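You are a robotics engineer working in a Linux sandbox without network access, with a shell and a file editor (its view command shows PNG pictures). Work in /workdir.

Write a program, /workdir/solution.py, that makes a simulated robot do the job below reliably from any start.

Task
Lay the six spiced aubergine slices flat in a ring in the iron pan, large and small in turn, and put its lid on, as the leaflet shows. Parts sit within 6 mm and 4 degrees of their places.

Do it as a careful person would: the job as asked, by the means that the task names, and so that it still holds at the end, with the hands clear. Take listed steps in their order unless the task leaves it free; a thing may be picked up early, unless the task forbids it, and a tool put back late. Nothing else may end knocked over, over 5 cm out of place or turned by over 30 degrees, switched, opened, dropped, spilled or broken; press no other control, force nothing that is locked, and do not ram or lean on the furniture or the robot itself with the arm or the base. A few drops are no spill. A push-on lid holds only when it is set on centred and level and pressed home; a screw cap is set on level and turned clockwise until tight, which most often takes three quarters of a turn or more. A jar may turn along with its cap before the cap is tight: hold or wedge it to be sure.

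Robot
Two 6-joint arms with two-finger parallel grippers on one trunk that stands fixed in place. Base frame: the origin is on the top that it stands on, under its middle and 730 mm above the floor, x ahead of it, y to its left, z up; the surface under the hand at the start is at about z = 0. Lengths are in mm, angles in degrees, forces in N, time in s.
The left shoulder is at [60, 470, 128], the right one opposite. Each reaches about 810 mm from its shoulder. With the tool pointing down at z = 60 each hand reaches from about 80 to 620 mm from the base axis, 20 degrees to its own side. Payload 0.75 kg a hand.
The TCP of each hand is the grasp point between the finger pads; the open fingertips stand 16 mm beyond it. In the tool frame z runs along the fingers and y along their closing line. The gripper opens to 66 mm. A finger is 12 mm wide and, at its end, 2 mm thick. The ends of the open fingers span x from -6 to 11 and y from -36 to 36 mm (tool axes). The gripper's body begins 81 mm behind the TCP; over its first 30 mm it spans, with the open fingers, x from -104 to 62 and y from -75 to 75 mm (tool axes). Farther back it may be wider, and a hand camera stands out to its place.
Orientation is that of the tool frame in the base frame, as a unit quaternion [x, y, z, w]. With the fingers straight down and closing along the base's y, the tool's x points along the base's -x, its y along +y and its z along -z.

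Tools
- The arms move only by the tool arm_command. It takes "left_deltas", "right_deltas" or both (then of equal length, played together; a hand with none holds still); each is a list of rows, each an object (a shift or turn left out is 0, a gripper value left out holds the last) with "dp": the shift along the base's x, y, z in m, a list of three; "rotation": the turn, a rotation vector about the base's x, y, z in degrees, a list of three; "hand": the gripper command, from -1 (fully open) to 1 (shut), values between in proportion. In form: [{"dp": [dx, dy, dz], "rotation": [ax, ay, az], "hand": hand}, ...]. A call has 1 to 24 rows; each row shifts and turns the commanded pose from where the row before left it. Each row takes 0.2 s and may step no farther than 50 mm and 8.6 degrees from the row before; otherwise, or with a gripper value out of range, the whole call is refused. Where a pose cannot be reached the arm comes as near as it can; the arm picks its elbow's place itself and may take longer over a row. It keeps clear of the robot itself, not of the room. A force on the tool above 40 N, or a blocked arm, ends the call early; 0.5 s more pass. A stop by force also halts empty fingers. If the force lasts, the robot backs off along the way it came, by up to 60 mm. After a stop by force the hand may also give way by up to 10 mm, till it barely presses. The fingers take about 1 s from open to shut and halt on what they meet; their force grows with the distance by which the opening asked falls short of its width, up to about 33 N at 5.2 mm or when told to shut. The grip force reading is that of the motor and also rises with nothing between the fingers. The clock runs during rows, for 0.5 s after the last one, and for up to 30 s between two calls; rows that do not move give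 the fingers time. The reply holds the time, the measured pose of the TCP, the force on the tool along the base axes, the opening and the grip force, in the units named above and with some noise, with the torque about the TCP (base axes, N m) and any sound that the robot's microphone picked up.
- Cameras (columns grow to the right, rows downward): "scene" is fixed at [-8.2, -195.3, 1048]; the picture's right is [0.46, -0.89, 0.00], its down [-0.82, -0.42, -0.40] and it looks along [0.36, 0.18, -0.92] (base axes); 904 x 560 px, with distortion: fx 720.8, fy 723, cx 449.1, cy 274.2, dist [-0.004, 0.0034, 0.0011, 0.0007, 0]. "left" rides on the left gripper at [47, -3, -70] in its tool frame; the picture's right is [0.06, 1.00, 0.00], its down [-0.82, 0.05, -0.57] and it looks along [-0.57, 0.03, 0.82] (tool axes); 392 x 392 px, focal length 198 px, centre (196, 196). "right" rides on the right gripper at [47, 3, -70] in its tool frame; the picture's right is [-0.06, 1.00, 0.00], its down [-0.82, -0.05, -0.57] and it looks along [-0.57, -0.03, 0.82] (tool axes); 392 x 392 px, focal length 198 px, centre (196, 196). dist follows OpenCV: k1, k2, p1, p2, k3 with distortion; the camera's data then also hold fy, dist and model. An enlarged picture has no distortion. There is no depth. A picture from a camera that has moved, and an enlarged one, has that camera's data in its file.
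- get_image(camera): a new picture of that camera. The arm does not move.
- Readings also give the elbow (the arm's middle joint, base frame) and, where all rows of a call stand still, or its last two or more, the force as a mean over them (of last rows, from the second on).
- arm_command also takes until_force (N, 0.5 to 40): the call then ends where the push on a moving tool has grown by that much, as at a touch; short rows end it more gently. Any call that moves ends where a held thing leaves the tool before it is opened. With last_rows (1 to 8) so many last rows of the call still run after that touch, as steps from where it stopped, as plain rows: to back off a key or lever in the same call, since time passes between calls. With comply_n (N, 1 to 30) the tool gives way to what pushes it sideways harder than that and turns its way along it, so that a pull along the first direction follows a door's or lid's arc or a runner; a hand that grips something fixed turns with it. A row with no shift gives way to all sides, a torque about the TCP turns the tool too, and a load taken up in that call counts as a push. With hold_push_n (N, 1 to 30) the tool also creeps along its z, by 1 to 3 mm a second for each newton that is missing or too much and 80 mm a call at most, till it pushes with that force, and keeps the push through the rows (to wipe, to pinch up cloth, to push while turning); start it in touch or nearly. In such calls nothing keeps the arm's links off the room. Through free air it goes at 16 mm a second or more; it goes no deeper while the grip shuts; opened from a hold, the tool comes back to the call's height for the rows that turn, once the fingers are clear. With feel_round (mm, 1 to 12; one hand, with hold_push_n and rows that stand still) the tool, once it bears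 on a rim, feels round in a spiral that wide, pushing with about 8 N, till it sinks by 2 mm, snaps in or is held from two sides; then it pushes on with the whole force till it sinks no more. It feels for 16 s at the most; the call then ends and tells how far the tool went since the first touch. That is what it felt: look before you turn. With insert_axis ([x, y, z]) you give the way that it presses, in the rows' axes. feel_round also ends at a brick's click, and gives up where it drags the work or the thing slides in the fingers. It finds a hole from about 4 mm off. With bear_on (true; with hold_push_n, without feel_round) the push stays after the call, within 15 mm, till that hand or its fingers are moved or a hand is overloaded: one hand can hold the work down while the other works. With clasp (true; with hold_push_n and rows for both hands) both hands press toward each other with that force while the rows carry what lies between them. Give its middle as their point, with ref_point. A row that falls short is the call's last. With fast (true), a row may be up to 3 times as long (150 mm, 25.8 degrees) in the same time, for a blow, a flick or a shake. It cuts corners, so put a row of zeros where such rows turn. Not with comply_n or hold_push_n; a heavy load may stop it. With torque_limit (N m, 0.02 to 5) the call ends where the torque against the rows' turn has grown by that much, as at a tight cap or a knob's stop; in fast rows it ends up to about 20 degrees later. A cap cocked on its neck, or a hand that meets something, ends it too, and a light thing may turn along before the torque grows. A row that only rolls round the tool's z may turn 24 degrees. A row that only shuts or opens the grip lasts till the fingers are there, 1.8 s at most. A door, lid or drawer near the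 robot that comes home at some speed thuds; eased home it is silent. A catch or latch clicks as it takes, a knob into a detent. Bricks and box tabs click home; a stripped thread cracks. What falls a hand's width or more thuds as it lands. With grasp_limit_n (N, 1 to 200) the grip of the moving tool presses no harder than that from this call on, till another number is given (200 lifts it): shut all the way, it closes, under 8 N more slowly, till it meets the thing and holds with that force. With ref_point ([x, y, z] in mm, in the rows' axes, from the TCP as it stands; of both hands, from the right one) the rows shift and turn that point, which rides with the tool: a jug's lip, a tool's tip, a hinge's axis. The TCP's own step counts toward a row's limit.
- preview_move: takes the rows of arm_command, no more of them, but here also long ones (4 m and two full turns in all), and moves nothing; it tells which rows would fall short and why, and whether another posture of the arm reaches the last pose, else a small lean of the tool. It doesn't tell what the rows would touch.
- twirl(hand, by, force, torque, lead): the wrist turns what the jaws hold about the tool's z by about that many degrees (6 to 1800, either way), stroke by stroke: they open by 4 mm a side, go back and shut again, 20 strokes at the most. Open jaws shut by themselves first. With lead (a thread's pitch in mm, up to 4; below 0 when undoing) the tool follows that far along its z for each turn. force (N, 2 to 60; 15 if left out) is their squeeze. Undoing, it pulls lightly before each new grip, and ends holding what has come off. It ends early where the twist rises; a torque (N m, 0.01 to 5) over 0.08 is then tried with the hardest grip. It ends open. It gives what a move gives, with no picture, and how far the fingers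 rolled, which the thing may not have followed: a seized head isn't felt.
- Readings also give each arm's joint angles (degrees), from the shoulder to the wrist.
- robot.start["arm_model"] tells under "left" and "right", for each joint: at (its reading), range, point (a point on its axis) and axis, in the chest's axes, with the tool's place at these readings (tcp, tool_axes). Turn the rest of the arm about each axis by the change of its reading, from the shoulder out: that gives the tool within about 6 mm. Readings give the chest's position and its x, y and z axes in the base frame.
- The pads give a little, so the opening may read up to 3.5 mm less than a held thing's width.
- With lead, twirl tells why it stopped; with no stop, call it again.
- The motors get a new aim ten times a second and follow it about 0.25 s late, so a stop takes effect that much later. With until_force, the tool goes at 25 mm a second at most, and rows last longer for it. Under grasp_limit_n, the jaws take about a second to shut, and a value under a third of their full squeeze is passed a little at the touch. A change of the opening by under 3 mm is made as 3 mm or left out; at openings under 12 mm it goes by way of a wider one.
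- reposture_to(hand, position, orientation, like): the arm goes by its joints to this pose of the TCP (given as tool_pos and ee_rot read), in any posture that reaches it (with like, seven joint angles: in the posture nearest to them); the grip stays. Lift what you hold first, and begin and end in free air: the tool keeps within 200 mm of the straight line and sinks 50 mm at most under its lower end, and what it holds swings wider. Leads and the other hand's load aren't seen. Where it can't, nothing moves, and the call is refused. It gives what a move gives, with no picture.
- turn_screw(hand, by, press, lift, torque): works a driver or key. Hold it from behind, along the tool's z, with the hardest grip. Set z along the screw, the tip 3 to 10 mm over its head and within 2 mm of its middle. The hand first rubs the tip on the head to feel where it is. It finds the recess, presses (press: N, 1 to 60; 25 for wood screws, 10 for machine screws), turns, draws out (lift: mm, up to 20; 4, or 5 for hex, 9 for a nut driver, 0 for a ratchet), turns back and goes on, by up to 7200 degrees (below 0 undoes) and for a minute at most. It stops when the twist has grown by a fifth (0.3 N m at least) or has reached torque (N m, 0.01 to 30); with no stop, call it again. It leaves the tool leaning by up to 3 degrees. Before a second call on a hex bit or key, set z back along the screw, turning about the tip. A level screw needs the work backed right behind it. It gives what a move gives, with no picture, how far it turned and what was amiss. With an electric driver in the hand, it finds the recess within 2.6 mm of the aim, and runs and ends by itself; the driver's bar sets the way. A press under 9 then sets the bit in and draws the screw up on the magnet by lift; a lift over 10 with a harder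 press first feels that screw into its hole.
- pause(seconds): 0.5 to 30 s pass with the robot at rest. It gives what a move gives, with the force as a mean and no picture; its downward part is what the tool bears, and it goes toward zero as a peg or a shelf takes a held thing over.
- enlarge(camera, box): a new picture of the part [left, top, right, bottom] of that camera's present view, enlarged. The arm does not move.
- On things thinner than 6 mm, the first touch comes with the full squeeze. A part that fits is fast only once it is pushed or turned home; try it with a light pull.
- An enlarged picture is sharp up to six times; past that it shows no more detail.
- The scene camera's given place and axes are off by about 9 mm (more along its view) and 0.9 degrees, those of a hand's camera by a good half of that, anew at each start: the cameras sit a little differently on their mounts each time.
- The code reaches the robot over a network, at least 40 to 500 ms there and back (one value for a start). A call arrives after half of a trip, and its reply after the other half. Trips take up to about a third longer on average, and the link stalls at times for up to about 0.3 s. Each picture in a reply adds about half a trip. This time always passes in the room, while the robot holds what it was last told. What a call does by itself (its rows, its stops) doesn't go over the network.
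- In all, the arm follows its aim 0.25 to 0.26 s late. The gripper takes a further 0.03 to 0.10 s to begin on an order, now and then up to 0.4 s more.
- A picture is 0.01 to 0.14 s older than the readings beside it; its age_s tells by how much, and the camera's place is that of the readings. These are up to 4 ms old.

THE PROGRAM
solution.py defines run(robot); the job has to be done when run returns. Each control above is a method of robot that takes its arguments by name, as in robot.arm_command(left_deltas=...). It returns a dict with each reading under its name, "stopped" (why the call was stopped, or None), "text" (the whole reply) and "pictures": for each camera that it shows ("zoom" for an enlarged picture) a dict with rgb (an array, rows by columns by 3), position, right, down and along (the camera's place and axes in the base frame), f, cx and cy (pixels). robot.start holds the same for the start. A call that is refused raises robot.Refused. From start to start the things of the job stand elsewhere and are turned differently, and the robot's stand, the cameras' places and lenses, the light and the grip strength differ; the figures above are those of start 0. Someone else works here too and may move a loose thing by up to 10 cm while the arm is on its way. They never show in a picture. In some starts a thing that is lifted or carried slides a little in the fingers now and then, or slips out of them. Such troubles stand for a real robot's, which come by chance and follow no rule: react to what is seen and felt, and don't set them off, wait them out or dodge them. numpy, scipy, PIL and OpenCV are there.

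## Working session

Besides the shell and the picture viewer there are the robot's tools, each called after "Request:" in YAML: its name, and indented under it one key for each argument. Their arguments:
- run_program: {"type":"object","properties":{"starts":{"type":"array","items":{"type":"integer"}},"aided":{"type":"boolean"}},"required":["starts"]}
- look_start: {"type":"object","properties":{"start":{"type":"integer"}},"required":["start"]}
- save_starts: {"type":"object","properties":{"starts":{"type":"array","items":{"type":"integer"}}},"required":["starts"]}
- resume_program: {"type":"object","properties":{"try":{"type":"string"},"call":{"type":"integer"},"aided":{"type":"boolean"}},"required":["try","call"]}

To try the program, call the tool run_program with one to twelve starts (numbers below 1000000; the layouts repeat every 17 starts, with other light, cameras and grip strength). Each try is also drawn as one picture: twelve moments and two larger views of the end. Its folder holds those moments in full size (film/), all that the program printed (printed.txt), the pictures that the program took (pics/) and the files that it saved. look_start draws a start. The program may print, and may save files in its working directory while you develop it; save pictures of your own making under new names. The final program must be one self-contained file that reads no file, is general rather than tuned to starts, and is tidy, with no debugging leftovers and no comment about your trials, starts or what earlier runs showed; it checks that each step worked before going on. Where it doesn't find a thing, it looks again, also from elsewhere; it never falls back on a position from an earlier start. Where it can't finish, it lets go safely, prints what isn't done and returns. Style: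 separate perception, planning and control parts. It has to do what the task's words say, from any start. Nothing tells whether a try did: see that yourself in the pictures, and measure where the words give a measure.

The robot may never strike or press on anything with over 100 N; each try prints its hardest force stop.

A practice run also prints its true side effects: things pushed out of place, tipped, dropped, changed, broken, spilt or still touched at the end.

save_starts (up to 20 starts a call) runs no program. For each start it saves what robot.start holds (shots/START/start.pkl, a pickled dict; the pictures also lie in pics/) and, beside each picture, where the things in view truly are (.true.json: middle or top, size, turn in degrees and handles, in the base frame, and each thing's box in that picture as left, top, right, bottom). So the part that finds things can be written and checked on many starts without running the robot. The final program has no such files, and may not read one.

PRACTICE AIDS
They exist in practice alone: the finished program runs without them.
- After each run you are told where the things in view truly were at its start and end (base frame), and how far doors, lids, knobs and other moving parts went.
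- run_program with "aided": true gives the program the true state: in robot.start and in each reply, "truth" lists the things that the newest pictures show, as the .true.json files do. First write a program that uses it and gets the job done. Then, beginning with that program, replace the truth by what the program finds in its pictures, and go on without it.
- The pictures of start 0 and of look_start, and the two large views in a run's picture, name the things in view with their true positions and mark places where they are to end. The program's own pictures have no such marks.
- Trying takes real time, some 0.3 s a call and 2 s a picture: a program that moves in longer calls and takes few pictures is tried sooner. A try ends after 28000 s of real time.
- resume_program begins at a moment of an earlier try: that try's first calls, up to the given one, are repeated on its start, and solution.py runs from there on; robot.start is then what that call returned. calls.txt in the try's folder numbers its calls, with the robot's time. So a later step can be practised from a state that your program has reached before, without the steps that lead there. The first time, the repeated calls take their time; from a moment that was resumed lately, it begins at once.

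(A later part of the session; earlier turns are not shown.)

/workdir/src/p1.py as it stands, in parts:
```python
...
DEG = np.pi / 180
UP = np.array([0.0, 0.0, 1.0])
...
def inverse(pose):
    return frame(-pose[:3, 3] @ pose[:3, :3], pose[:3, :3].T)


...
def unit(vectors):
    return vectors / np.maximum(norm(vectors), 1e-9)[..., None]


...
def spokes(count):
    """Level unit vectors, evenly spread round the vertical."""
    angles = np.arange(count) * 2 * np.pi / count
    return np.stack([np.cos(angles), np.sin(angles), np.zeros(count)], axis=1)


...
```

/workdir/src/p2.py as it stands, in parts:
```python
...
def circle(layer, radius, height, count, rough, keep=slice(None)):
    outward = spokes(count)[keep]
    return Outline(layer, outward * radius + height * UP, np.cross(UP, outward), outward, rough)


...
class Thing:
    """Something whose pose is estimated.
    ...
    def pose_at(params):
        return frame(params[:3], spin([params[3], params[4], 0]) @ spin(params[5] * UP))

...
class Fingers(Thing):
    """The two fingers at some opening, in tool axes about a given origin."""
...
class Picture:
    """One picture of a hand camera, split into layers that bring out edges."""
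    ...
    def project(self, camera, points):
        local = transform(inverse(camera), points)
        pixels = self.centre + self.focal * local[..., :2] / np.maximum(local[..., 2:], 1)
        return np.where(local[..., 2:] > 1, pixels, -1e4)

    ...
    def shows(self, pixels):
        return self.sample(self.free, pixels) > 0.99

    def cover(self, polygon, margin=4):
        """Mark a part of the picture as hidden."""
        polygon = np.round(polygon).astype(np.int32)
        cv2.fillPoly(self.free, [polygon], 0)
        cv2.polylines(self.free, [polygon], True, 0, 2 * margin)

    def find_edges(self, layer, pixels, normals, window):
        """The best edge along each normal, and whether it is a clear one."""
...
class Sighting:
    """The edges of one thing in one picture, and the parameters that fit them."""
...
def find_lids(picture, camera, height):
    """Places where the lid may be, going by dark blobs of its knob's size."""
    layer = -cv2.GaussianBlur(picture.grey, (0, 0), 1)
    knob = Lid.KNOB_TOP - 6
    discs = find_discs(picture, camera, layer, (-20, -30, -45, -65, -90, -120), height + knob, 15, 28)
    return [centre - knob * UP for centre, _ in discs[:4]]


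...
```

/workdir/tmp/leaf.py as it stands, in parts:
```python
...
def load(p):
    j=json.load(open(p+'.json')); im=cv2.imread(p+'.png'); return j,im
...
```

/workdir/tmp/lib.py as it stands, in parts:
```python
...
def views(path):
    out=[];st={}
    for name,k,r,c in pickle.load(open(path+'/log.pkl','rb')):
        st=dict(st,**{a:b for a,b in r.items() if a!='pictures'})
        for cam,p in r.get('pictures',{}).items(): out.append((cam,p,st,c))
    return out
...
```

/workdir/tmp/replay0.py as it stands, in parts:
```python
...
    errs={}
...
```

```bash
# ---------------------------------------------------------------------------

class Belief:
    """A Gaussian over several blocks of numbers, each with an owner."""

    def __init__(self):
        self.mean, self.cov, self.index = np.zeros(0), np.zeros((0, 0)), {}

    def __getitem__(self, owner):
        return self.mean[self.index[owner]]

    def put(self, owner, mean, sigma):
        """Start a block afresh, independent of all the others."""
        if owner in self.index:
            self.drop(owner)
        self.index[owner] = len(self.mean) + np.arange(len(mean))
        self.mean = np.r_[self.mean, mean]
        self.cov = np.pad(self.cov, (0, len(mean)))
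        self.loosen(owner, sigma)

    def drop(self, owner):
        keep = np.ones(len(self.mean), bool)
        keep[self.index.pop(owner)] = False
        self.mean, self.cov = self.mean[keep], self.cov[np.ix_(keep, keep)]
        self.index = {other: np.cumsum(keep)[old] - 1 for other, old in self.index.items()}

    def loosen(self, owner, sigma, fade=1.0):
        """Let a block fade toward zero and grow less certain."""
        factor, index = np.ones(len(self.mean)), self.index[owner]
        factor[index] = fade
        self.mean, self.cov = self.mean * factor, self.cov * np.outer(factor, factor)
        self.cov[index, index] += np.square(sigma)


class ArmErrors:
    """How an arm's true pose and its camera's true place differ from the readings.

    Its parameters are six lasting and six drifting joint offsets, the sag of
    shoulder and elbow, and a shift of the whole arm.
    """

    DRIFT = np.r_[np.zeros(6), np.array([0.12, 0.2, 0.2, 0.35, 0.35, 0.35]) * DEG, np.zeros(5)]
    SIGMA = np.r_[np.array([1.5, 2, 2, 3.5, 3.5, 3.5]) * DEG, DRIFT[6:12], DEG, DEG, 2, 2, 2]
    LOAD = np.r_[0, 0.7 * DEG, 0.7 * DEG, 0.7 * DEG, DEG, 0.3 * DEG, np.zeros(11)]

    def __init__(self, chain, read_tool, read_camera):
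        self.chain = chain
        self.read_mount = inverse(read_tool) @ read_camera
        self.mount, self.mount_match = self.read_mount, 0.0
        self.last_joints = chain.home

    def mixing(self, joints):
        """The matrix that turns the parameters into joint offsets."""
        points = self.chain.links(joints)[2]
        sag = np.zeros((6, 5))
        sag[1, 0] = norm((points[4] - points[1])[:2]) / 500 - 0.8
        sag[2, 1] = norm((points[4] - points[2])[:2]) / 300 - 0.9
        return np.hstack([np.eye(6), np.eye(6), sag])

    def tool(self, joints, params):
        return frame(params[-3:]) @ self.chain.pose(joints + self.mixing(joints) @ params)

    def joints_for(self, tool, params, seed):
        """The joint readings at which the tool truly has a pose, or None."""
        joints = self.chain.solve(frame(-params[-3:]) @ tool, seed)
        return None if joints is None else joints - self.mixing(joints) @ params

    def leverage(self, joints, params, point):
        """How a point fixed to the tool shifts and turns with the parameters."""
        mixing = self.mixing(joints)
        _, axes, points = self.chain.links(joints + mixing @ params)
        leverage = np.hstack([np.cross(axes, point - points), axes]).T @ mixing
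        leverage[:3, -3:] = np.eye(3)
        return leverage

    def calibrate(self, picture, opening):
        """Find the camera's place on the gripper from its view of the fingers."""
        origin = self.read_mount[:3, 3]
        spread = np.diag(np.r_[[5.0] * 3, [0.35 * DEG] * 3, 0.01] ** 2)
        camera, fingers = frame(-origin) @ self.read_mount, Fingers(opening, origin)
        sighting = Sighting(picture, camera, fingers, np.zeros(7), spread)
        sighting = Sighting(picture, camera, fingers, sighting.params, spread)
        if sighting.match > self.mount_match:
            self.mount = frame(origin) @ inverse(Thing.pose_at(sighting.params)) @ camera
            self.mount_match = sighting.match


class Scene:
    """What is known of the things and the arms, kept up to date from pictures."""

    # Uncertainty of a thing that has just been found or set down.
    FRESH = {Slice: np.array([30, 30, 2.0, 1.0 * DEG, 1.0 * DEG, 1e-3, 0.4]),
             Pan: np.array([50, 50, 0.5, 0.1 * DEG, 0.1 * DEG, 3 * DEG, 0.1]),
             Lid: np.array([50, 50, 2.5, 1.5 * DEG, 1.5 * DEG, 1e-3, 0.1])}
    HELD = np.array([2, 1.5, 1.5, 1.5 * DEG, 1.5 * DEG, 1e-3, 0.15])
    SLACK = np.array([2.5, 2.5, 1.0, 0.5 * DEG, 0.5 * DEG, 1.0 * DEG, 0.1])
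    SLICE_HEIGHT = BOARD_TOP + 3.5 + Slice.HALF_HEIGHT
    # Of the pan's two alike yaws, the ring is laid out by the one nearer to this.
    PAN_YAW = -107 * DEG

    def __init__(self, errors):
        self.errors, self.belief = errors, Belief()
        self.slices, self.pan, self.lid = [], None, None
        for side in errors:
            self.belief.put(side, np.zeros(len(ArmErrors.SIGMA)), ArmErrors.SIGMA)

    def things(self):
        return [thing for thing in [self.pan, self.lid] + self.slices if thing]

    def pose(self, thing):
        return Thing.pose_at(self.belief[thing])

    def place(self, thing):
        return self.belief[thing][:3]

    def tool(self, side, joints):
        return self.errors[side].tool(joints, self.belief[side])

    def joints_for(self, side, tool, seed):
        return self.errors[side].joints_for(tool, self.belief[side], seed)

    def in_hand(self, thing):
        """A held thing's pose in the tool frame."""
        return inverse(thing.frozen_tool) @ self.pose(thing)

    def clearance(self, points, but=None):
        """Each point's distance from the nearest thing at rest."""
        least = np.full(points.shape[:-1], np.inf)
        for thing in self.things():
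            if thing is not but and not thing.held_by:
                least = np.minimum(least, thing.distance(transform(inverse(self.pose(thing)), points)))
        return least

    def add(self, thing, place, yaw=0.0):
        self.belief.put(thing, np.r_[place, 0, 0, yaw, 0], self.FRESH[type(thing)])
        return thing

    def forget(self, thing):
        self.belief.drop(thing)
        self.slices = [other for other in self.slices if other is not thing]
        self.pan = None if thing is self.pan else self.pan
        self.lid = None if thing is self.lid else self.lid

    def attach(self, thing, side, joints):
        """From now on the thing's pose counts from the tool's present pose."""
        thing.held_by, thing.frozen_tool = side, self.tool(side, joints)
        self.belief.put(thing, self.belief[thing], self.HELD)

    def detach(self, thing, joints, height):
        """The thing now rests level where the hand is, with its origin at a height."""
        place = (self.tool(thing.held_by, joints) @ self.in_hand(thing))[:2, 3]
        sigma = np.r_[4, 4, 1, self.FRESH[type(thing)][3:]]
        self.belief.put(thing, np.r_[place, height, 0, 0, 0, self.belief[thing][6]], sigma)
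        thing.held_by = thing.frozen_tool = None

    def observe(self, side, shot, joints, opening):
        """Take in a picture of one hand's camera."""
        errors, picture = self.errors[side], Picture(shot)
        if errors.mount_match < 0.9 and opening > FULL_OPENING - 2:
            errors.calibrate(picture, opening)
        joints = errors.chain.solve(picture.read_camera @ inverse(errors.read_mount), joints)
        fade = np.exp(-0.05 - norm(joints - errors.last_joints) / (40 * DEG))
        errors.last_joints = joints
        self.belief.loosen(side, errors.DRIFT * np.sqrt(1 - fade ** 2), np.where(errors.DRIFT, fade, 1))
        for thing in self.things():
            self.belief.loosen(thing, thing.WANDER)
            thing.in_view = False
        for corners in Fingers(opening, 0).corners:
            picture.cover(picture.project(errors.mount, corners))
        View(self, side, joints, picture).read()


class View:
    """Finds the things in one picture and folds what it measures into the scene."""

    def __init__(self, scene, side, joints, picture):
        self.scene, self.belief, self.picture = scene, scene.belief, picture
        self.side, self.joints, self.errors = side, joints, scene.errors[side]
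        self.held = next((thing for thing in scene.things() if thing.held_by == side), None)

    def read(self):
        if self.held:
            self.read_held()
        self.fuse(self.read_pan())
        self.read_handles()
        self.fuse(self.read_slices() + self.read_lid())

    def camera(self, thing=None, mean=None):
        if thing and thing.held_by:
            return thing.frozen_tool @ self.errors.mount
        params = (self.belief.mean if mean is None else mean)[self.belief.index[self.side]]
        return self.errors.tool(self.joints, params) @ self.errors.mount

    def leverage(self, thing, mean):
        """How a thing's pose, as the camera sees it, changes with all that is estimated."""
        own, arm = self.belief.index[thing], self.belief.index[self.side]
        leverage = np.zeros((7, len(mean)))
        leverage[:, own] = np.eye(7)
        if not thing.held_by:
            leverage[:6, arm] = -self.errors.leverage(self.joints, mean[arm], mean[own[:3]])
        return leverage

    def hidden(self, points, thing):
        """Which points lie behind other things."""
        eye = self.camera()[:3, 3]
        shares = np.arange(3.0, 130, 4)[:, None] / norm(eye - points)[:, None, None]
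        rays = points[:, None] + np.minimum(shares, 0.8) * (eye - points)[:, None]
        least = self.scene.clearance(rays, but=thing)
        if self.held:
            held = self.scene.tool(self.side, self.joints) @ self.scene.in_hand(self.held)
            least = np.minimum(least, self.held.distance(transform(inverse(held), rays)))
        return least.min(axis=1) < 2.5

    def sight(self, thing, place=None):
        """Fit a thing's outline, starting from where it is believed to be or from a place."""
        leverage, guess = self.leverage(thing, self.belief.mean), self.belief[thing]
        spread = leverage @ self.belief.cov @ leverage.T + np.diag(Scene.SLACK ** 2)
        if place is not None:
            guess[:2] = place[:2]
            shrink = np.minimum(1, (15 if isinstance(thing, Pan) else 4) / np.sqrt(np.diag(spread)))
            shrink[2:] = 1
            spread = spread * np.outer(shrink, shrink)
        hidden = None if thing.held_by else lambda points: self.hidden(points, thing)
        return Sighting(self.picture, self.camera(thing), thing, guess, spread, hidden)

    def fuse(self, sightings):
        """Update the belief; a thing that does not fit in is taken to have been moved."""
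        if not sightings:
            return
        belief, mean = self.belief, self.belief.mean.copy()
        movable = [belief.index[s.thing][:5 if s.thing.held_by else 2] for s in sightings]
        jumps = np.zeros(len(mean))
        for sighting, index in zip(sightings, movable):
            sighting.thing.in_view = True
            mean[index] = sighting.params[:len(index)]
            jumps[index] = np.square(mean - belief.mean)[index]
        for _ in range(7):
            stiffness = np.linalg.inv(belief.cov + np.diag(jumps))
            hessian, gradient = stiffness.copy(), stiffness @ (mean - belief.mean)
            for sighting in sightings:
                thing = sighting.thing
                errors, slopes = sighting.weighted(self.camera(thing, mean), mean[belief.index[thing]], 3)
                slopes = slopes @ self.leverage(thing, mean)
                hessian += slopes.T @ slopes
                gradient += slopes.T @ errors
            mean -= np.linalg.solve(hessian, gradient)
            jumps = np.square(jumps * (stiffness @ (mean - belief.mean))) / 3
        belief.mean, belief.cov = mean, np.linalg.inv(hessian)

    def read_held(self):
        sighting = self.sight(self.held)
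        if sighting.seen > 0.2 and sighting.match > 0.5:
            self.fuse([sighting])
        if isinstance(self.held, Slice):
            rims = [circle("", self.held.radius, k * Slice.HALF_HEIGHT, 24, 0).points for k in (-1, 1)]
            view = inverse(self.scene.in_hand(self.held)) @ self.errors.mount
            pixels = self.picture.project(view, np.vstack(rims)).astype(np.float32)
            self.picture.cover(cv2.convexHull(pixels)[:, 0], 6)

    def track(self, thing, find_places, least_match):
        """A sighting of the pan or lid, at its believed place or else at any likely one."""
        sighting = self.sight(thing)
        if sighting.seen > 0.12 and sighting.match > least_match:
            return sighting
        others = [other for other in (self.sight(thing, place) for place in find_places())
                  if other.seen > 0.3 and other.match > least_match]
        return max(others, key=lambda other: other.match, default=None)

    def read_pan(self):
        scene = self.scene
        if scene.pan:
            sighting = self.track(scene.pan, lambda: find_pans(self.picture, self.camera()), 0.6)
            if sighting and norm(sighting.params[:2] - scene.place(scene.pan)[:2]) > 8:
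                scene.pan.handles_found = False
                sighting = self.sight(scene.pan, sighting.params)
            return [sighting] if sighting else []
        for place in find_pans(self.picture, self.camera()):
            scene.pan = scene.add(Pan(), place, Scene.PAN_YAW)
            sighting = self.sight(scene.pan, place)
            if sighting.seen > 0.35 and sighting.match > 0.6:
                return [sighting]
            scene.forget(scene.pan)
        return []

    def read_handles(self):
        pan = self.scene.pan
        if pan and pan.in_view and not pan.handles_found:
            params = self.belief[pan]
            yaw = find_handles(self.picture, self.camera(), params[:3], params[5])
            if yaw is not None:
                pan.handles_found = True
                self.belief.mean[self.belief.index[pan][5]] = yaw
                self.belief.loosen(pan, np.eye(7)[5] * 2 * DEG)

    def read_lid(self):
        scene = self.scene
        if self.held or scene.lid and scene.lid.held_by:
            return []
        height = scene.place(scene.lid)[2] if scene.lid else BOARD_TOP + Lid.LIP
        places = find_lids(self.picture, self.camera(), height)
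        if scene.lid:
            sighting = self.track(scene.lid, lambda: places, 0.55)
            return [sighting] if sighting else []
        for place in places:
            scene.lid = scene.add(Lid(), place)
            sighting = self.sight(scene.lid, place)
            if sighting.seen > 0.4 and sighting.match > 0.55:
                return [sighting]
            scene.forget(scene.lid)
        return []

    def read_slices(self):
        scene, places = self.scene, {}
        resting = [thing for thing in scene.slices if not thing.held_by]
        for place, size in find_slices(self.picture, self.camera(), Scene.SLICE_HEIGHT):
            near = [thing for thing in resting if norm((scene.place(thing) - place)[:2]) < 22]
            if near and near[0].size != size:
                resting.remove(near[0])
                scene.forget(near.pop(0))
            if not near:
                near = [scene.add(Slice(size), place)]
                scene.slices += near
            places[near[0]] = place
        sightings = []
        for thing in [thing for thing in scene.slices if not thing.held_by]:
            sighting = self.sight(thing, places.get(thing))
            if sighting.seen > 0.3 and sighting.match > 0.65:
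                sightings.append(sighting)
            elif thing not in resting or sighting.seen > 0.6 and sighting.match < 0.4:
                scene.forget(thing)
        return sightings


E
cd /workdir; cat > tmp/replay0.py <<'E'
import sys,time,pickle; sys.path.insert(0,'tmp')
from lib import views
exec(open('src/p1.py').read()+open('src/p2.py').read()+open('src/p3.py').read())
np.set_printoptions(suppress=True,precision=1,linewidth=200)
def mk(start):
    errs={}
    for h in SIDES:
        ch=Chain(start['arm_model'][h],np.array(start['chest position']))
        errs[h]=ArmErrors(ch,ch.tool,Picture(start['pictures'][h]).read_camera)
        errs[h].calibrate(Picture(start['pictures'][h]),start[h+'_width'])
    return Scene(errs)
SIGHT=[]
_f=View.fuse
def fuse(self,s): SIGHT.extend(s); _f(self,s)
View.fuse=fuse
def draw(shot,sc,h):
    im=cv2.resize(shot['rgb'],None,fx=1,fy=1).copy()
    for s in SIGHT:
        for m,c in zip(s.marks,s.clear): cv2.circle(im,(int(m[0]),int(m[1])),0 if c else 1,(0,255,255) if c else (255,0,0),-1)
    return im
if __name__=='__main__':
    run=sys.argv[1]; V=views(run); st0=pickle.load(open(run+'/log.pkl','rb'))[0][2]; sc=mk(st0); ims=[]
    print({h:(e.mount[:3,3]-e.read_mount[:3,3],e.mount_match) for h,e in sc.errors.items()})
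    V=[v for v in V[3:] if v[0] in SIDES]
    if len(sys.argv)>2: k=int(sys.argv[2]); V=V[k:]+V[:k]
    for i,(cam,p,st,c) in enumerate(V):
        SIGHT.clear(); t=time.time()
        sc.observe(cam,p,np.array(st[cam+'_joint angles'])[[0,1,3,4,5,6]]*DEG,st[cam+'_width'])
        print(i,cam[0],np.round(st[cam+'_tool_pos']),'%.2fs'%(time.time()-t),len(sc.slices),' '.join('%s:%.2f/%.2f'%(getattr(s.thing,'size',type(s.thing).__name__)[:3],s.seen,s.match) for s in SIGHT),(sc.belief[cam][:6]+sc.belief[cam][6:12])/DEG, sc.pan and sc.belief[sc.pan][[0,1,2,5]]/[1,1,1,DEG], sc.lid and sc.belief[sc.lid][:5]/[1,1,1,DEG,DEG])
        ims.append(draw(p,sc,cam))
    for s in sc.slices: print(s.size,sc.belief[s]/[1,1,1,DEG,DEG,DEG,1])
    print([(t['name'][:5],t['centre'],t['yaw']) for t in st0['truth'] if 'centre' in t])
    ims+=[ims[0]*0]*(-len(ims)%4)
    cv2.imwrite('tmp/s.png',np.vstack([np.hstack(ims[i:i+4]) for i in range(0,min(len(ims),16),4)])[...,::-1])
E
python3 tmp/replay0.py runs/005_start4 9
```

```text
{'left': (array([-1.9, -2. ,  3.7]), np.float64(0.9905660377358491)), 'right': (array([ 2.1,  4.4, -3.6]), np.float64(1.0))}
0 l [298.   6. 154.] 0.29s 1 Pan:0.70/0.96 lar:0.72/1.00 [ 0.3  0.2  0.4 -5.5  2.7 -0.1] [ 355.4    3.7   15.  -107. ] None
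1 l [300.  40.  96.] 0.14s 1 Pan:0.52/0.92 [ 0.3  0.6 -0.1 -5.4  3.1  2.8] [ 354.6    4.9   15.  -106.4] None
2 l [300.  39.  59.] 0.09s 1 Pan:0.49/0.89 [ 0.3  0.7 -0.3 -5.2  3.4  3.3] [ 354.5    5.4   15.  -106.7] None
3 l [298.  43.  92.] 0.11s 1 Pan:0.51/0.95 [ 0.3  0.6 -0.2 -5.2  3.2  3.3] [ 354.6    5.3   15.  -106.6] None
4 l [410.  41. 103.] 0.10s 1 Pan:0.29/0.97 [ 0.3  0.3  0.2 -5.   3.2  5. ] [ 355.     8.4   15.  -106.6] None
5 l [412.  39.  57.] 0.10s 1 Pan:0.20/0.94 [ 0.3  0.3  0.2 -5.1  3.2  5.2] [ 354.9    8.6   15.  -106.6] None
6 l [356.  10.  87.] 0.10s 1 Pan:0.34/0.90 [ 0.3  0.4  0.3 -5.1  3.2  5.2] [ 354.9    8.7   15.  -106.6] None
7 l [357. -26. 105.] 0.13s 1  [ 0.3  0.3  0.3 -5.1  3.2  5.1] [ 354.9    8.7   15.  -106.6] None
8 l [352. -20.  80.] 0.12s 1 Pan:0.40/0.97 [ 0.4  1.8 -1.9 -4.9  4.9  5.9] [ 358.7    3.3   15.  -106.1] None
9 l [356. 100.  99.] 0.25s 2 Pan:0.46/0.09 sma:0.75/0.87 [ 0.2  2.  -2.2 -4.7  4.1  6.1] [ 335.9   26.1   14.8 -106.1] None
10 l [359.  38. 192.] 0.29s 4 Pan:0.84/0.89 lar:0.55/1.00 sma:0.45/0.89 [ 0.3  1.8 -2.3 -5.   4.6  6.1] [358.1   4.9  14.8 -88. ] None
11 l [292. 414. 248.] 0.19s 5 lar:0.55/1.00 lar:1.00/1.00 sma:1.00/1.00 [ 0.3  1.6 -1.6 -5.   4.4  5.2] [357.2   6.3  14.8 -88. ] None
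12 l [292. 415. 248.] 0.19s 5 lar:0.62/1.00 lar:0.40/1.00 lar:1.00/1.00 sma:1.00/1.00 [ 0.3  1.6 -1.6 -5.1  4.3  5.2] [357.    6.3  14.8 -88. ] None
13 l [292. 415. 248.] 0.19s 5 lar:0.62/1.00 lar:0.78/0.97 lar:1.00/1.00 sma:1.00/1.00 [ 0.3  1.6 -1.6 -5.1  4.3  5.3] [357.1   6.6  14.8 -88. ] None
14 l [292. 415. 248.] 0.22s 6 lar:0.62/1.00 lar:1.00/1.00 lar:1.00/1.00 sma:1.00/1.00 sma:0.93/0.97 [ 0.3  1.6 -1.5 -5.   4.3  5.3] [357.1   6.8  14.8 -88. ] None
15 r [ 328. -356.  246.] 0.22s 6 Lid:0.93/0.77 [-0.  -0.2 -0.1  0.9 -0.3  0. ] [357.1   6.8  14.8 -88. ] [ 388.9 -354.2   21.    -0.2   -0. ]
16 r [ 347. -353.  175.] 0.17s 6 Lid:0.87/0.72 [-0.   0.1 -0.3  0.9 -0.4 -0.1] [357.1   6.8  14.8 -88. ] [ 389.5 -353.4   21.1   -0.2    0.1]
17 r [ 385. -353.  113.] 0.19s 6  [-0.   0.1 -0.3  0.9 -0.4 -0.1] [357.1   6.8  14.8 -88. ] [ 389.5 -353.4   21.1   -0.2    0.1]
18 r [ 386. -355.  192.] 0.26s 6 sma:1.00/0.70 Lid:0.89/0.83 [ 0.9  0.4 -0.6  1.9 -0.8 -0.2] [353.9   4.5  14.8 -88. ] [ 427.2 -252.8   22.6    1.    -0.3]
19 r [301. -10. 236.] 0.28s 7 Pan:0.89/0.99 lar:1.00/1.00 sma:0.60/1.00 Lid:0.21/0.85 [ 0.3 -0.3 -0.2  0.9 -0.3 -0.5] [354.    2.5  14.8 -89.2] [ 428.2 -263.2   25.7    0.2   -0.8]
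20 r [358.  -8. 166.] 0.16s 7 Pan:0.65/0.97 [ 0.2 -0.2 -0.1  0.9 -0.3 -0.5] [354.    2.6  14.8 -89.1] [ 428.2 -263.1   25.5    0.2   -0.7]
21 r [358.  -9. 155.] 0.13s 7 Pan:0.63/0.92 lar:0.53/1.00 sma:0.40/1.00 [ 0.1 -0.3 -0.1  1.1 -0.1 -0.6] [353.5   2.   14.8 -89.2] [ 427.8 -263.9   25.     0.3   -0.5]
22 l [349. 259. 228.] 0.29s 7 lar:1.00/1.00 lar:0.68/1.00 lar:0.47/0.95 sma:1.00/1.00 sma:1.00/1.00 [ 0.9  1.4 -1.4 -5.1  4.1  5.3] [353.3   2.2  14.9 -89.1] [ 427.8 -263.6   25.     0.3   -0.6]
23 l [292. 257. 148.] 0.26s 7 lar:0.68/1.00 lar:0.70/1.00 lar:1.00/0.97 sma:1.00/1.00 sma:1.00/1.00 sma:1.00/0.95 [ 0.9  1.4 -1.3 -5.1  4.1  5.3] [353.2   2.2  14.8 -89.1] [ 427.9 -263.6   25.1    0.3   -0.6]
24 l [261. 293.  99.] 0.28s 7 lar:0.50/1.00 lar:1.00/0.93 sma:1.00/1.00 sma:1.00/1.00 sma:0.70/1.00 [ 0.9  1.3 -1.1 -5.1  4.1  5.2] [353.3   2.2  14.8 -89.1] [ 427.8 -263.6   25.     0.3   -0.6]
25 l [263. 294.  64.] 0.25s 7 lar:0.60/1.00 lar:0.90/0.86 sma:1.00/1.00 sma:1.00/1.00 [ 0.9  1.2 -0.9 -5.1  3.9  5.2] [353.2   2.3  14.8 -89.1] [ 427.7 -263.5   25.     0.3   -0.6]
26 l [349. 217.  97.] 0.23s 7 lar:1.00/0.93 lar:1.00/1.00 sma:0.85/0.97 sma:1.00/1.00 [ 0.9  1.1 -1.  -5.1  4.   5.2] [353.1   2.4  14.8 -89.1] [ 427.7 -263.5   25.     0.3   -0.6]
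27 l [351. 215.  62.] 0.23s 7 lar:0.90/0.92 lar:1.00/1.00 sma:0.65/1.00 sma:0.68/1.00 [ 0.9  1.  -1.  -5.1  4.   5.2] [353.1   2.4  14.8 -89.1] [ 427.7 -263.5   25.     0.3   -0.6]
28 l [347. 254. 153.] 0.23s 7 lar:0.88/1.00 lar:0.85/0.97 lar:0.90/1.00 sma:1.00/1.00 sma:0.88/1.00 [ 0.9  1.1 -1.  -5.1  3.8  5.4] [352.9   2.5  14.8 -89. ] [ 427.7 -263.3   25.     0.3   -0.6]
29 l [349. 254. 156.] 0.20s 6 Pan:0.19/0.88 lar:0.78/1.00 lar:1.00/1.00 lar:0.40/0.94 sma:1.00/1.00 sma:0.75/1.00 sma:1.00/0.97 [ 1.   1.2 -1.  -5.1  4.1  5.4] [352.8   2.4  14.8 -89. ] [ 427.7 -263.3   25.1    0.3   -0.6]
30 l [298.   6. 235.] 0.26s 6 Pan:0.86/0.98 lar:0.70/1.00 lar:0.38/1.00 lar:0.57/1.00 sma:1.00/1.00 sma:1.00/1.00 [ 0.9  2.5 -0.7 -4.7  5.4  5.8] [353.4   1.3  14.9 -90. ] [ 428.2 -264.2   25.2    0.3   -0.6]
large [345.3 215.8  24.6   0.7  -0.1   0.    0.2]
large [434.5 216.9  23.8  -0.4  -0.4   0.    0.2]
large [255.5 299.4  24.7  -0.3   0.2  -0.    0.3]
small [344.3 300.4  24.7   0.2   0.    0.    0.2]
small [433.2 301.8  23.9   0.2  -0.   -0.    0.2]
small [257.  214.6  24.9   0.4  -0.2   0.    0.1]Traceback (most recent call last):
  File "/workdir/tmp/replay0.py", line 32, in <module>
    print([(t['name'][:5],t['centre'],t['yaw']) for t in st0['truth'] if 'centre' in t])
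                                      ~^^^^^^^
KeyError: 'yaw'
```

View /workdir/tmp/s.png

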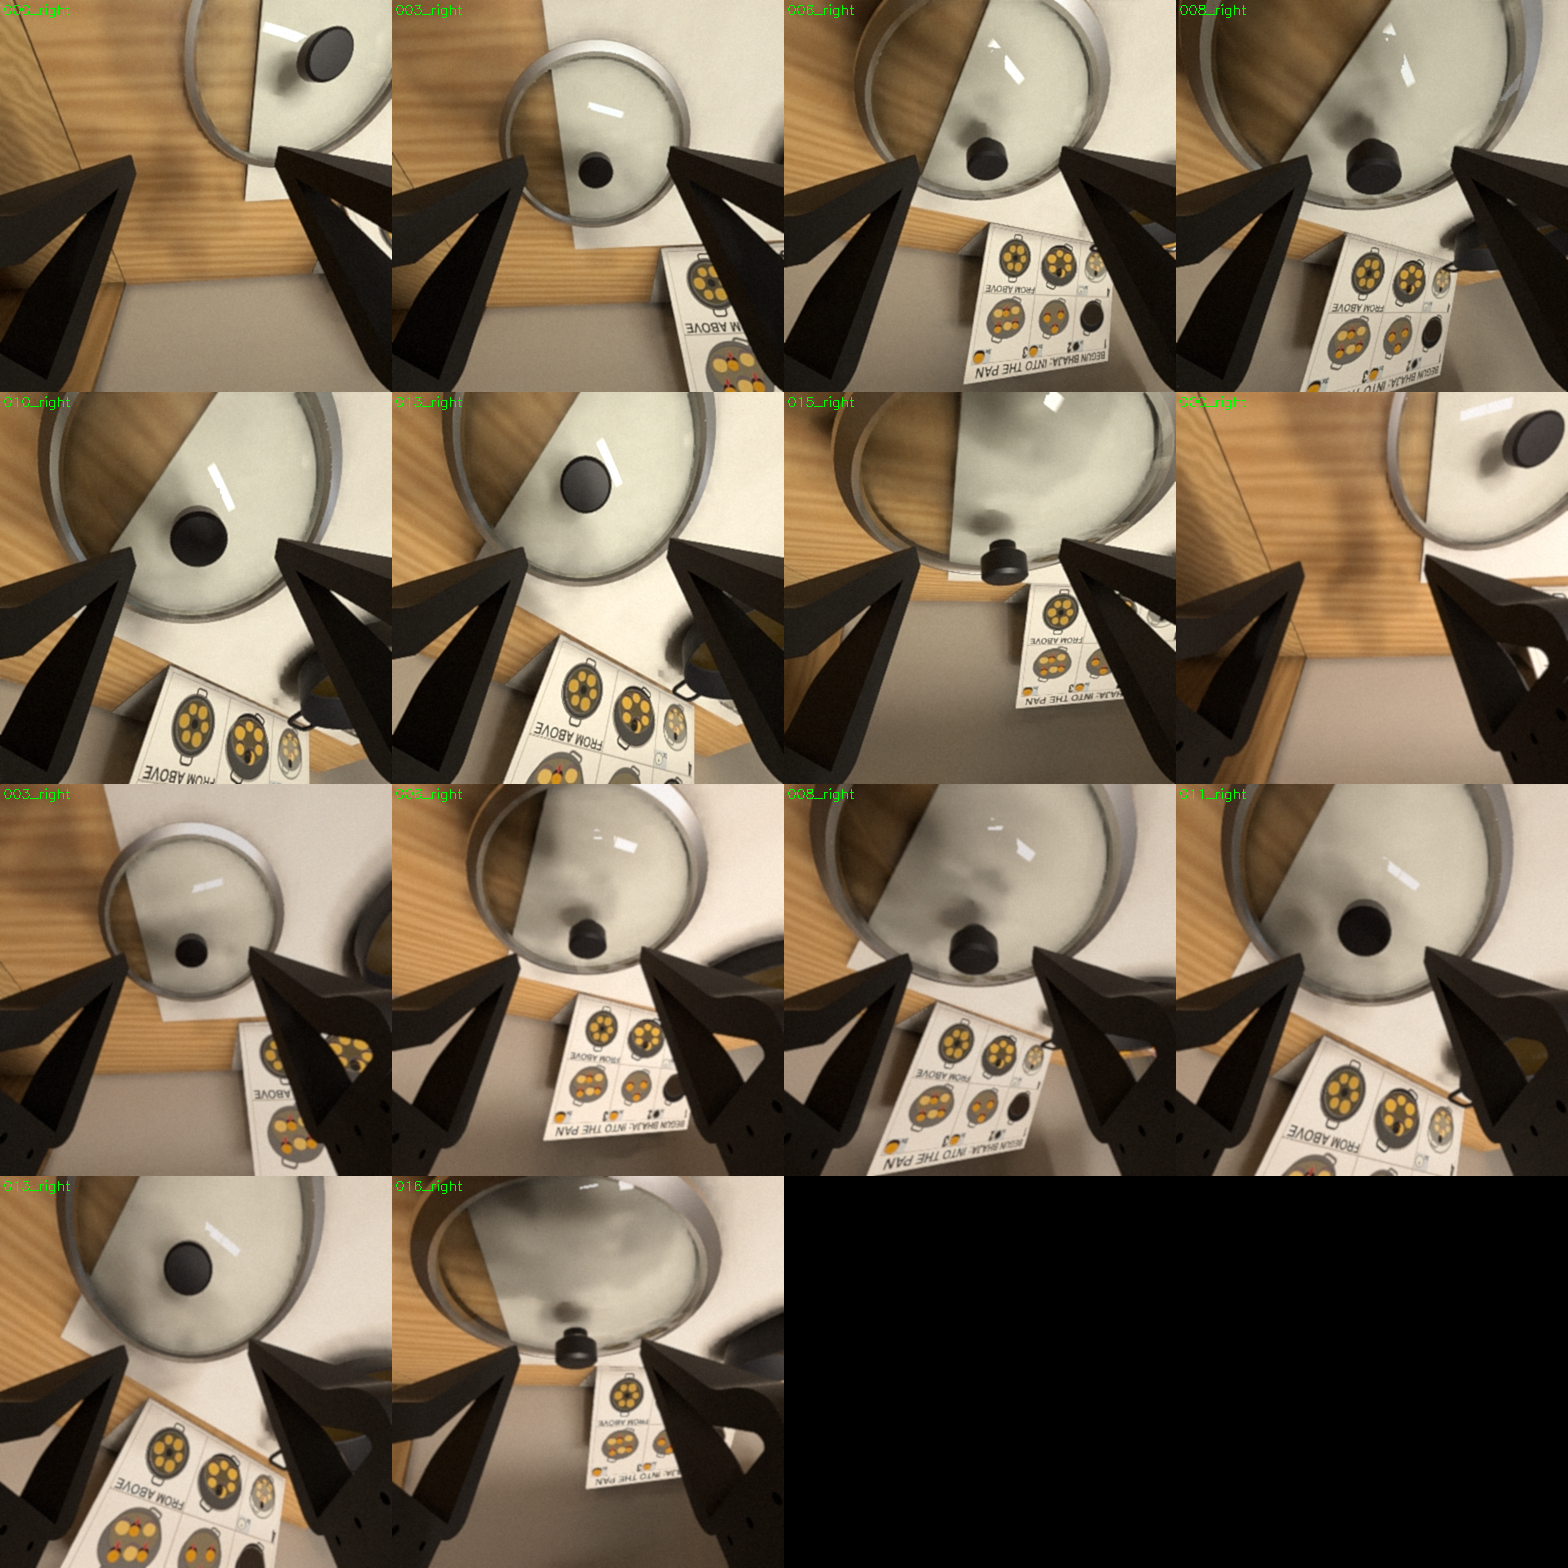

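```bash
cd /workdir; sed -i "s/t\['centre'\],t\['yaw'\])/t['centre'],t.get('yaw'))/" tmp/replay0.py; python3 tmp/replay0.py runs/005_start4 9 | tail -1; cp tmp/s.png tmp/s2.png
```

```text
[('iron ', [356.0, 0.0, 37.0], -90.0), ('large', [263.0, 297.0, 25.0], -90.0), ('small', [263.0, 213.0, 25.0], -20.0), ('large', [351.0, 213.0, 25.0], 50.0), ('small', [439.0, 297.0, 25.0], 120.0), ('large', [439.0, 213.0, 25.0], -170.0), ('small', [351.0, 297.0, 25.0], -100.0), ('domed', [387.0, -355.0, 43.0], -91.0), ('slice', [351.0, 255.0, 18.0], -90.0), ('red t', [271.0, 478.0, 25.0], None), ('white', [351.0, -20.0, 6.0], -90.0)]
```

View /workdir/tmp/s2.png

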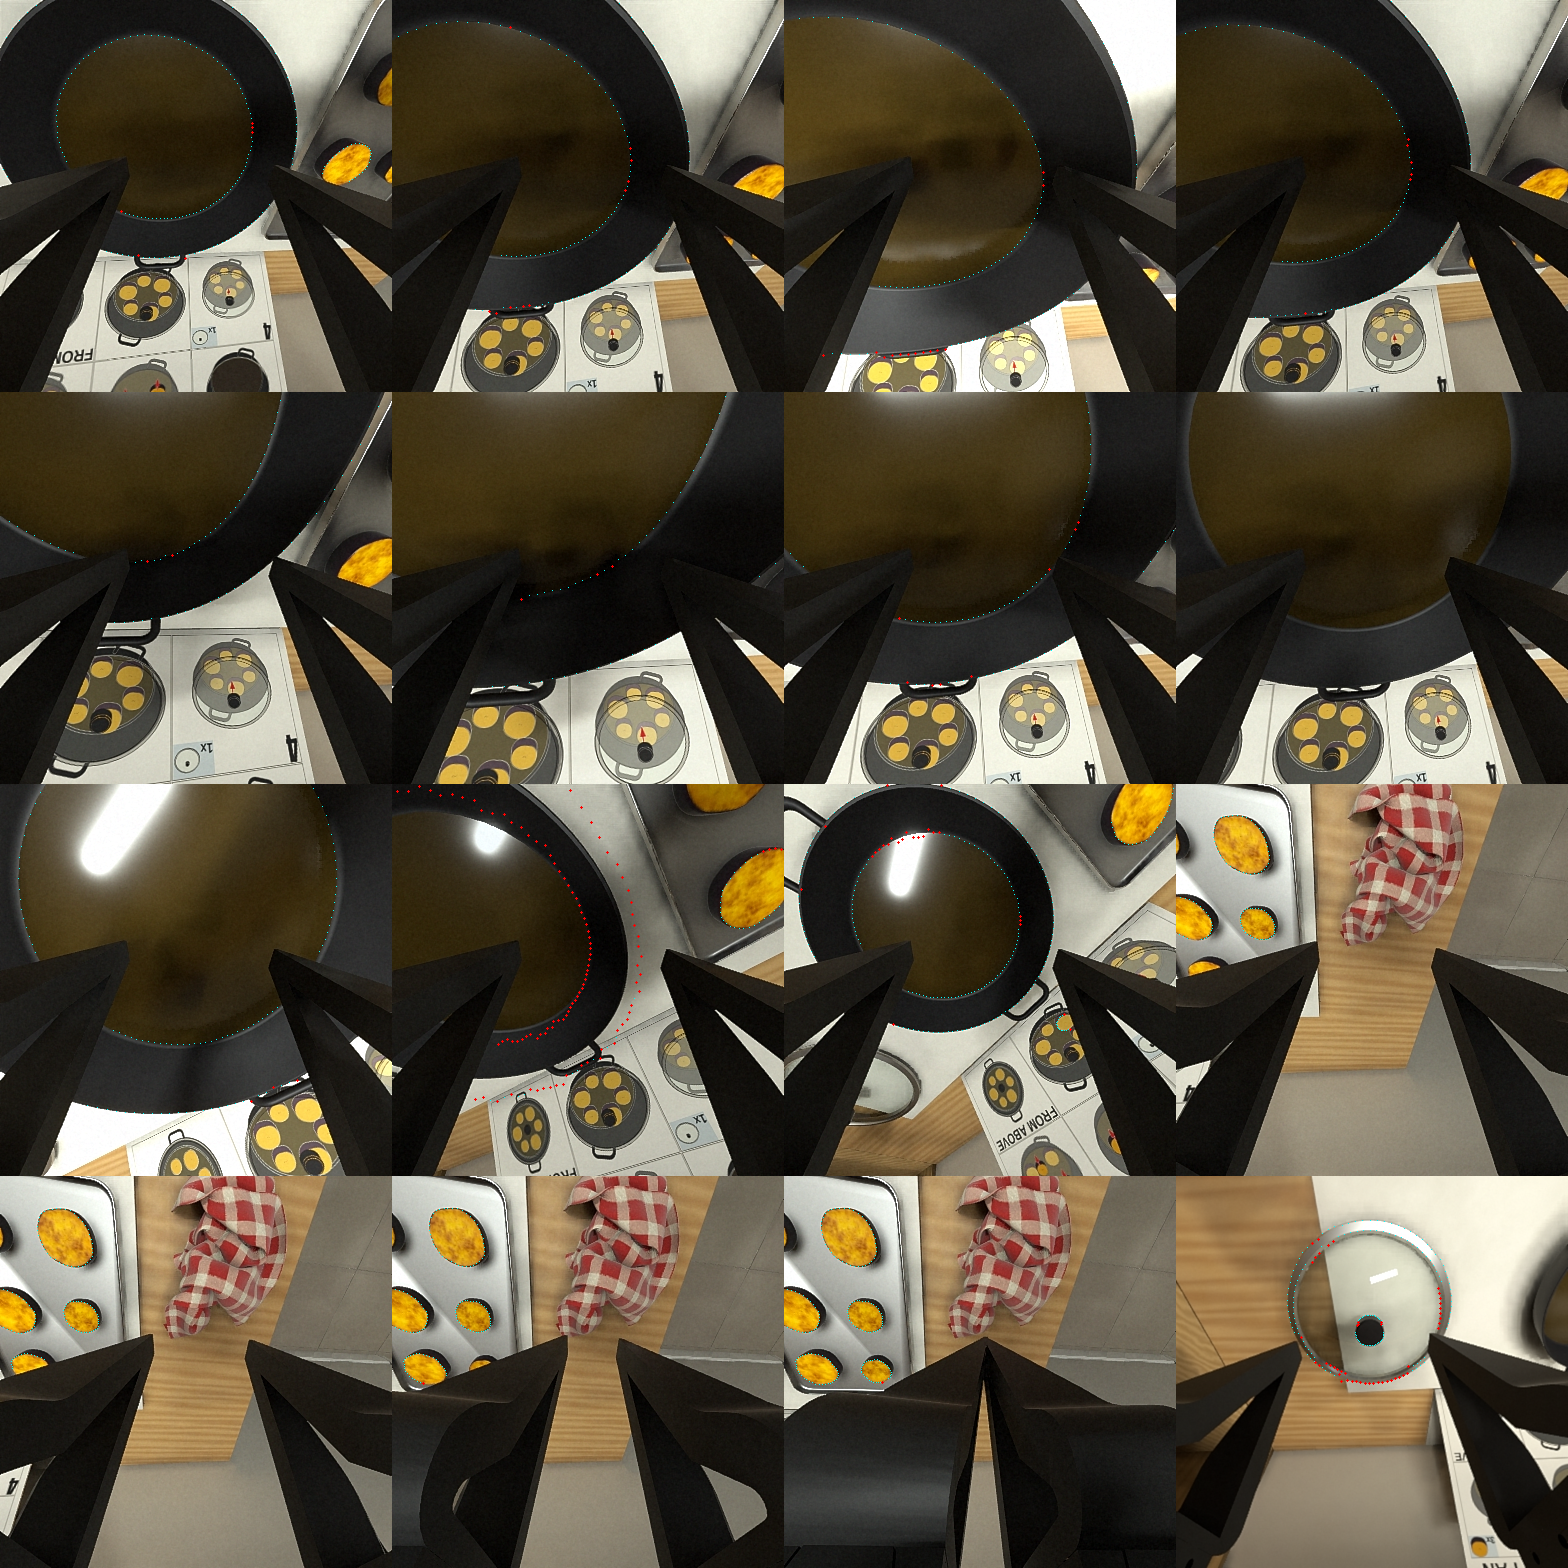

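```bash
cd /workdir; python3 - <<'E'
import cv2,numpy as np
a=cv2.imread('runs/007_start2/pics/016_zoom.png'); print(a.shape)
b=cv2.imread('runs/007_start2/pics/001_zoom.png'); print(b.shape)
a=(255*(a/255.)**.75).astype('u1')
h=a.shape[0]; b=cv2.resize(b,None,fx=h/b.shape[0],fy=h/b.shape[0])[:,:]
cv2.imwrite('tmp/s.png',np.hstack([a,b]))
E
```

```text
(392, 392, 3)
(564, 904, 3)
```

View /workdir/tmp/s.png

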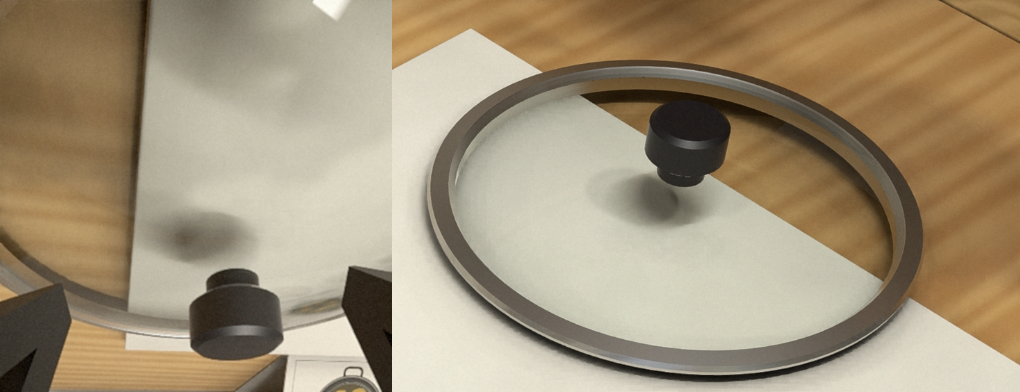

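```bash
cd /workdir; cat > tmp/lidfit.py <<'E'
import sys; sys.path.insert(0,'tmp')
from replay0 import *
from scipy.optimize import least_squares
class L2(Lid):
    # outer r, outer top, outer bottom, inner r top, inner top z, lip r, lip z, knob r, knob top z, knob bottom z   (board at 0)
    g=np.array([125.5,12,8,114,12,114,0,20,60,42.])
    def outlines(self,eye):
        g=self.g; f=spokes(90)@eye; k=spokes(48)@eye>g[7]
        return [circle('steel',g[0],g[1],90,.5,f<g[0]),circle('steel',g[0],g[2],90,.5,f>=g[0]),circle('steel',g[3],g[4],90,.5,f>g[3]-10),circle('steel',g[5],g[6],90,.5,f<=g[3]-10),circle('dark',g[7],g[8],48,.4,~k),circle('dark',g[7],g[9],48,.4,k)]
D=[]
for run in('007_start2','007_start5','005_start4','005_start15','006_start15'):
    V=views('runs/'+run); sc=mk(pickle.load(open('runs/'+run+'/log.pkl','rb'))[0][2])
    for cam,p,st,c in V[3:]:
        if cam!='right' or p['position'][1]>-200: continue
        pic=Picture(p); e=sc.errors[cam]
        for cr in Fingers(66,0).corners: pic.cover(pic.project(e.mount,cr))
        C=pic.read_camera@inverse(e.read_mount)@e.mount; best=None
        for pl in find_lids(pic,C,21):
            s=Sighting(pic,C,L2(),np.r_[pl[:2],12,0,0,0,0],np.diag(np.r_[5,5,8,.05,.05,1e-3,.01]**2))
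            if s.seen>.4 and (best is None or s.match>best.match): best=s
        print(run,best and (round(best.match,2),best.params[:3]))
        if best and best.match>.6: D.append(best)
for it in range(4):
    M=[]
    for s in D:
        view=inverse(Thing.pose_at(s.params))@s.camera; m=[]
        for i,l in enumerate(L2().outlines(view[:3,3])):
            px=s.picture.project(view,l.points); k=s.picture.shows(px)
            if k.sum()<2: continue
            n=unit((s.picture.project(view,l.points+.1*l.tangents)-px)[:,::-1]*[1,-1]); n*=np.sign((n*(s.picture.project(view,l.points+.1*l.outward)-px)).sum(1))[:,None]
            mk_,cl=s.picture.find_edges(l.layer,px[k],n[k],3.)
            m.append((i,l.outward[k][cl],mk_[cl],n[k][cl],k.sum()))
        M.append(m)
    ri=[(0,1),(0,2),(3,4),(5,6),(7,8),(7,9)]
    def res(z,split=False):
        g=z[:10]; out=[]
        for s,m,x in zip(D,M,z[10:].reshape(-1,5)):
            view=inverse(Thing.pose_at(np.r_[x,0,0]))@s.camera
            for i,o,mk_,n,t in m: out.append((i,((s.picture.project(view,o*g[ri[i][0]]+UP*g[ri[i][1]])-mk_)*n).sum(1),t))
        if split: return out
        return np.r_[np.concatenate([o[1] for o in out]),(g[0]-125.5)*30,g[6]*30,(g-L2.g)*.1]
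    r=least_squares(res,np.r_[L2.g,np.concatenate([s.params[:5] for s in D])],loss='cauchy',f_scale=.6,x_scale='jac',max_nfev=8)
    L2.g=r.x[:10]
    for s,x in zip(D,r.x[10:].reshape(-1,5)): s.params[:5]=x
    o=res(r.x,True); print(L2.g,[(int(sum(t for j,e,t in o if j==i)),round(float(sum((abs(e)<1).sum() for j,e,t in o if j==i)/sum(t for j,e,t in o if j==i)),2)) for i in range(6)])
for s in D: print(s.params[:5]/[1,1,1,DEG,DEG])
E
python3 tmp/lidfit.py
```

```text
007_start2 (np.float64(0.74), array([ 362.2, -354.9,   10.6]))
007_start2 None
007_start2 None
007_start2 (np.float64(0.71), array([ 358.8, -352.6,    6.7]))
007_start2 (np.float64(0.55), array([ 361.1, -352.8,    6.6]))
007_start2 None
007_start5 (np.float64(0.74), array([ 337.9, -332.6,    4. ]))
007_start5 None
007_start5 None
007_start5 (np.float64(0.78), array([ 341.9, -328.4,    5.4]))
007_start5 (np.float64(0.72), array([ 340.4, -329.4,    5.9]))
007_start5 None
005_start4 (np.float64(0.74), array([ 388.7, -361.6,    8.2]))
005_start4 (np.float64(0.78), array([ 389.1, -360.2,    8.2]))
005_start4 None
005_start4 (np.float64(0.76), array([ 426.9, -272.4,    6.3]))
005_start15 (np.float64(0.58), array([ 324.4, -324.7,    0.4]))
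005_start15 (np.float64(0.58), array([ 326.6, -323.8,    2. ]))
005_start15 (np.float64(0.71), array([ 328.4, -322.3,    3.1]))
005_start15 (np.float64(0.64), array([ 323.4, -323. ,    6.3]))
006_start15 None
006_start15 None
006_start15 None
006_start15 None
[125.5  12.    8.1 114.9  11.9 114.   -0.   20.   60.   42.1] [(622, 0.85), (14, 0.71), (47, 0.87), (635, 0.5), (289, 0.96), (191, 0.63)]
[125.5  11.5   9.  115.9  12.3 113.7   0.   19.6  59.9  43.1] [(622, 0.89), (14, 0.86), (45, 0.96), (637, 0.49), (289, 0.96), (191, 0.77)]
[125.5  10.8  11.6 115.8  12.  113.3  -0.   19.5  59.9  42.7] [(623, 0.9), (14, 0.93), (45, 0.96), (636, 0.51), (287, 0.96), (193, 0.79)]
[125.5  10.6  12.5 115.8  11.8 113.1  -0.   19.5  59.7  42.6] [(623, 0.9), (14, 0.93), (44, 0.95), (636, 0.51), (287, 0.96), (193, 0.76)]
[ 362.1 -354.8   11.2   -1.2   -2.9]
[ 357.9 -352.9    8.5   -1.3   -2.9]
[ 338.3 -332.7    4.3   -1.     2.2]
[ 341.1 -328.7    7.4   -0.9    2.1]
[ 339.7 -329.7    8.2   -1.     2.2]
[ 388.9 -361.7    8.    -1.2    0.3]
[ 388.8 -360.     9.    -1.1    0.3]
[ 427.1 -271.8    6.6   -1.2    0.2]
[ 328.1 -322.2    4.1    0.7    1.6]
[ 322.5 -323.3    7.8   -0.6    1.8]
```

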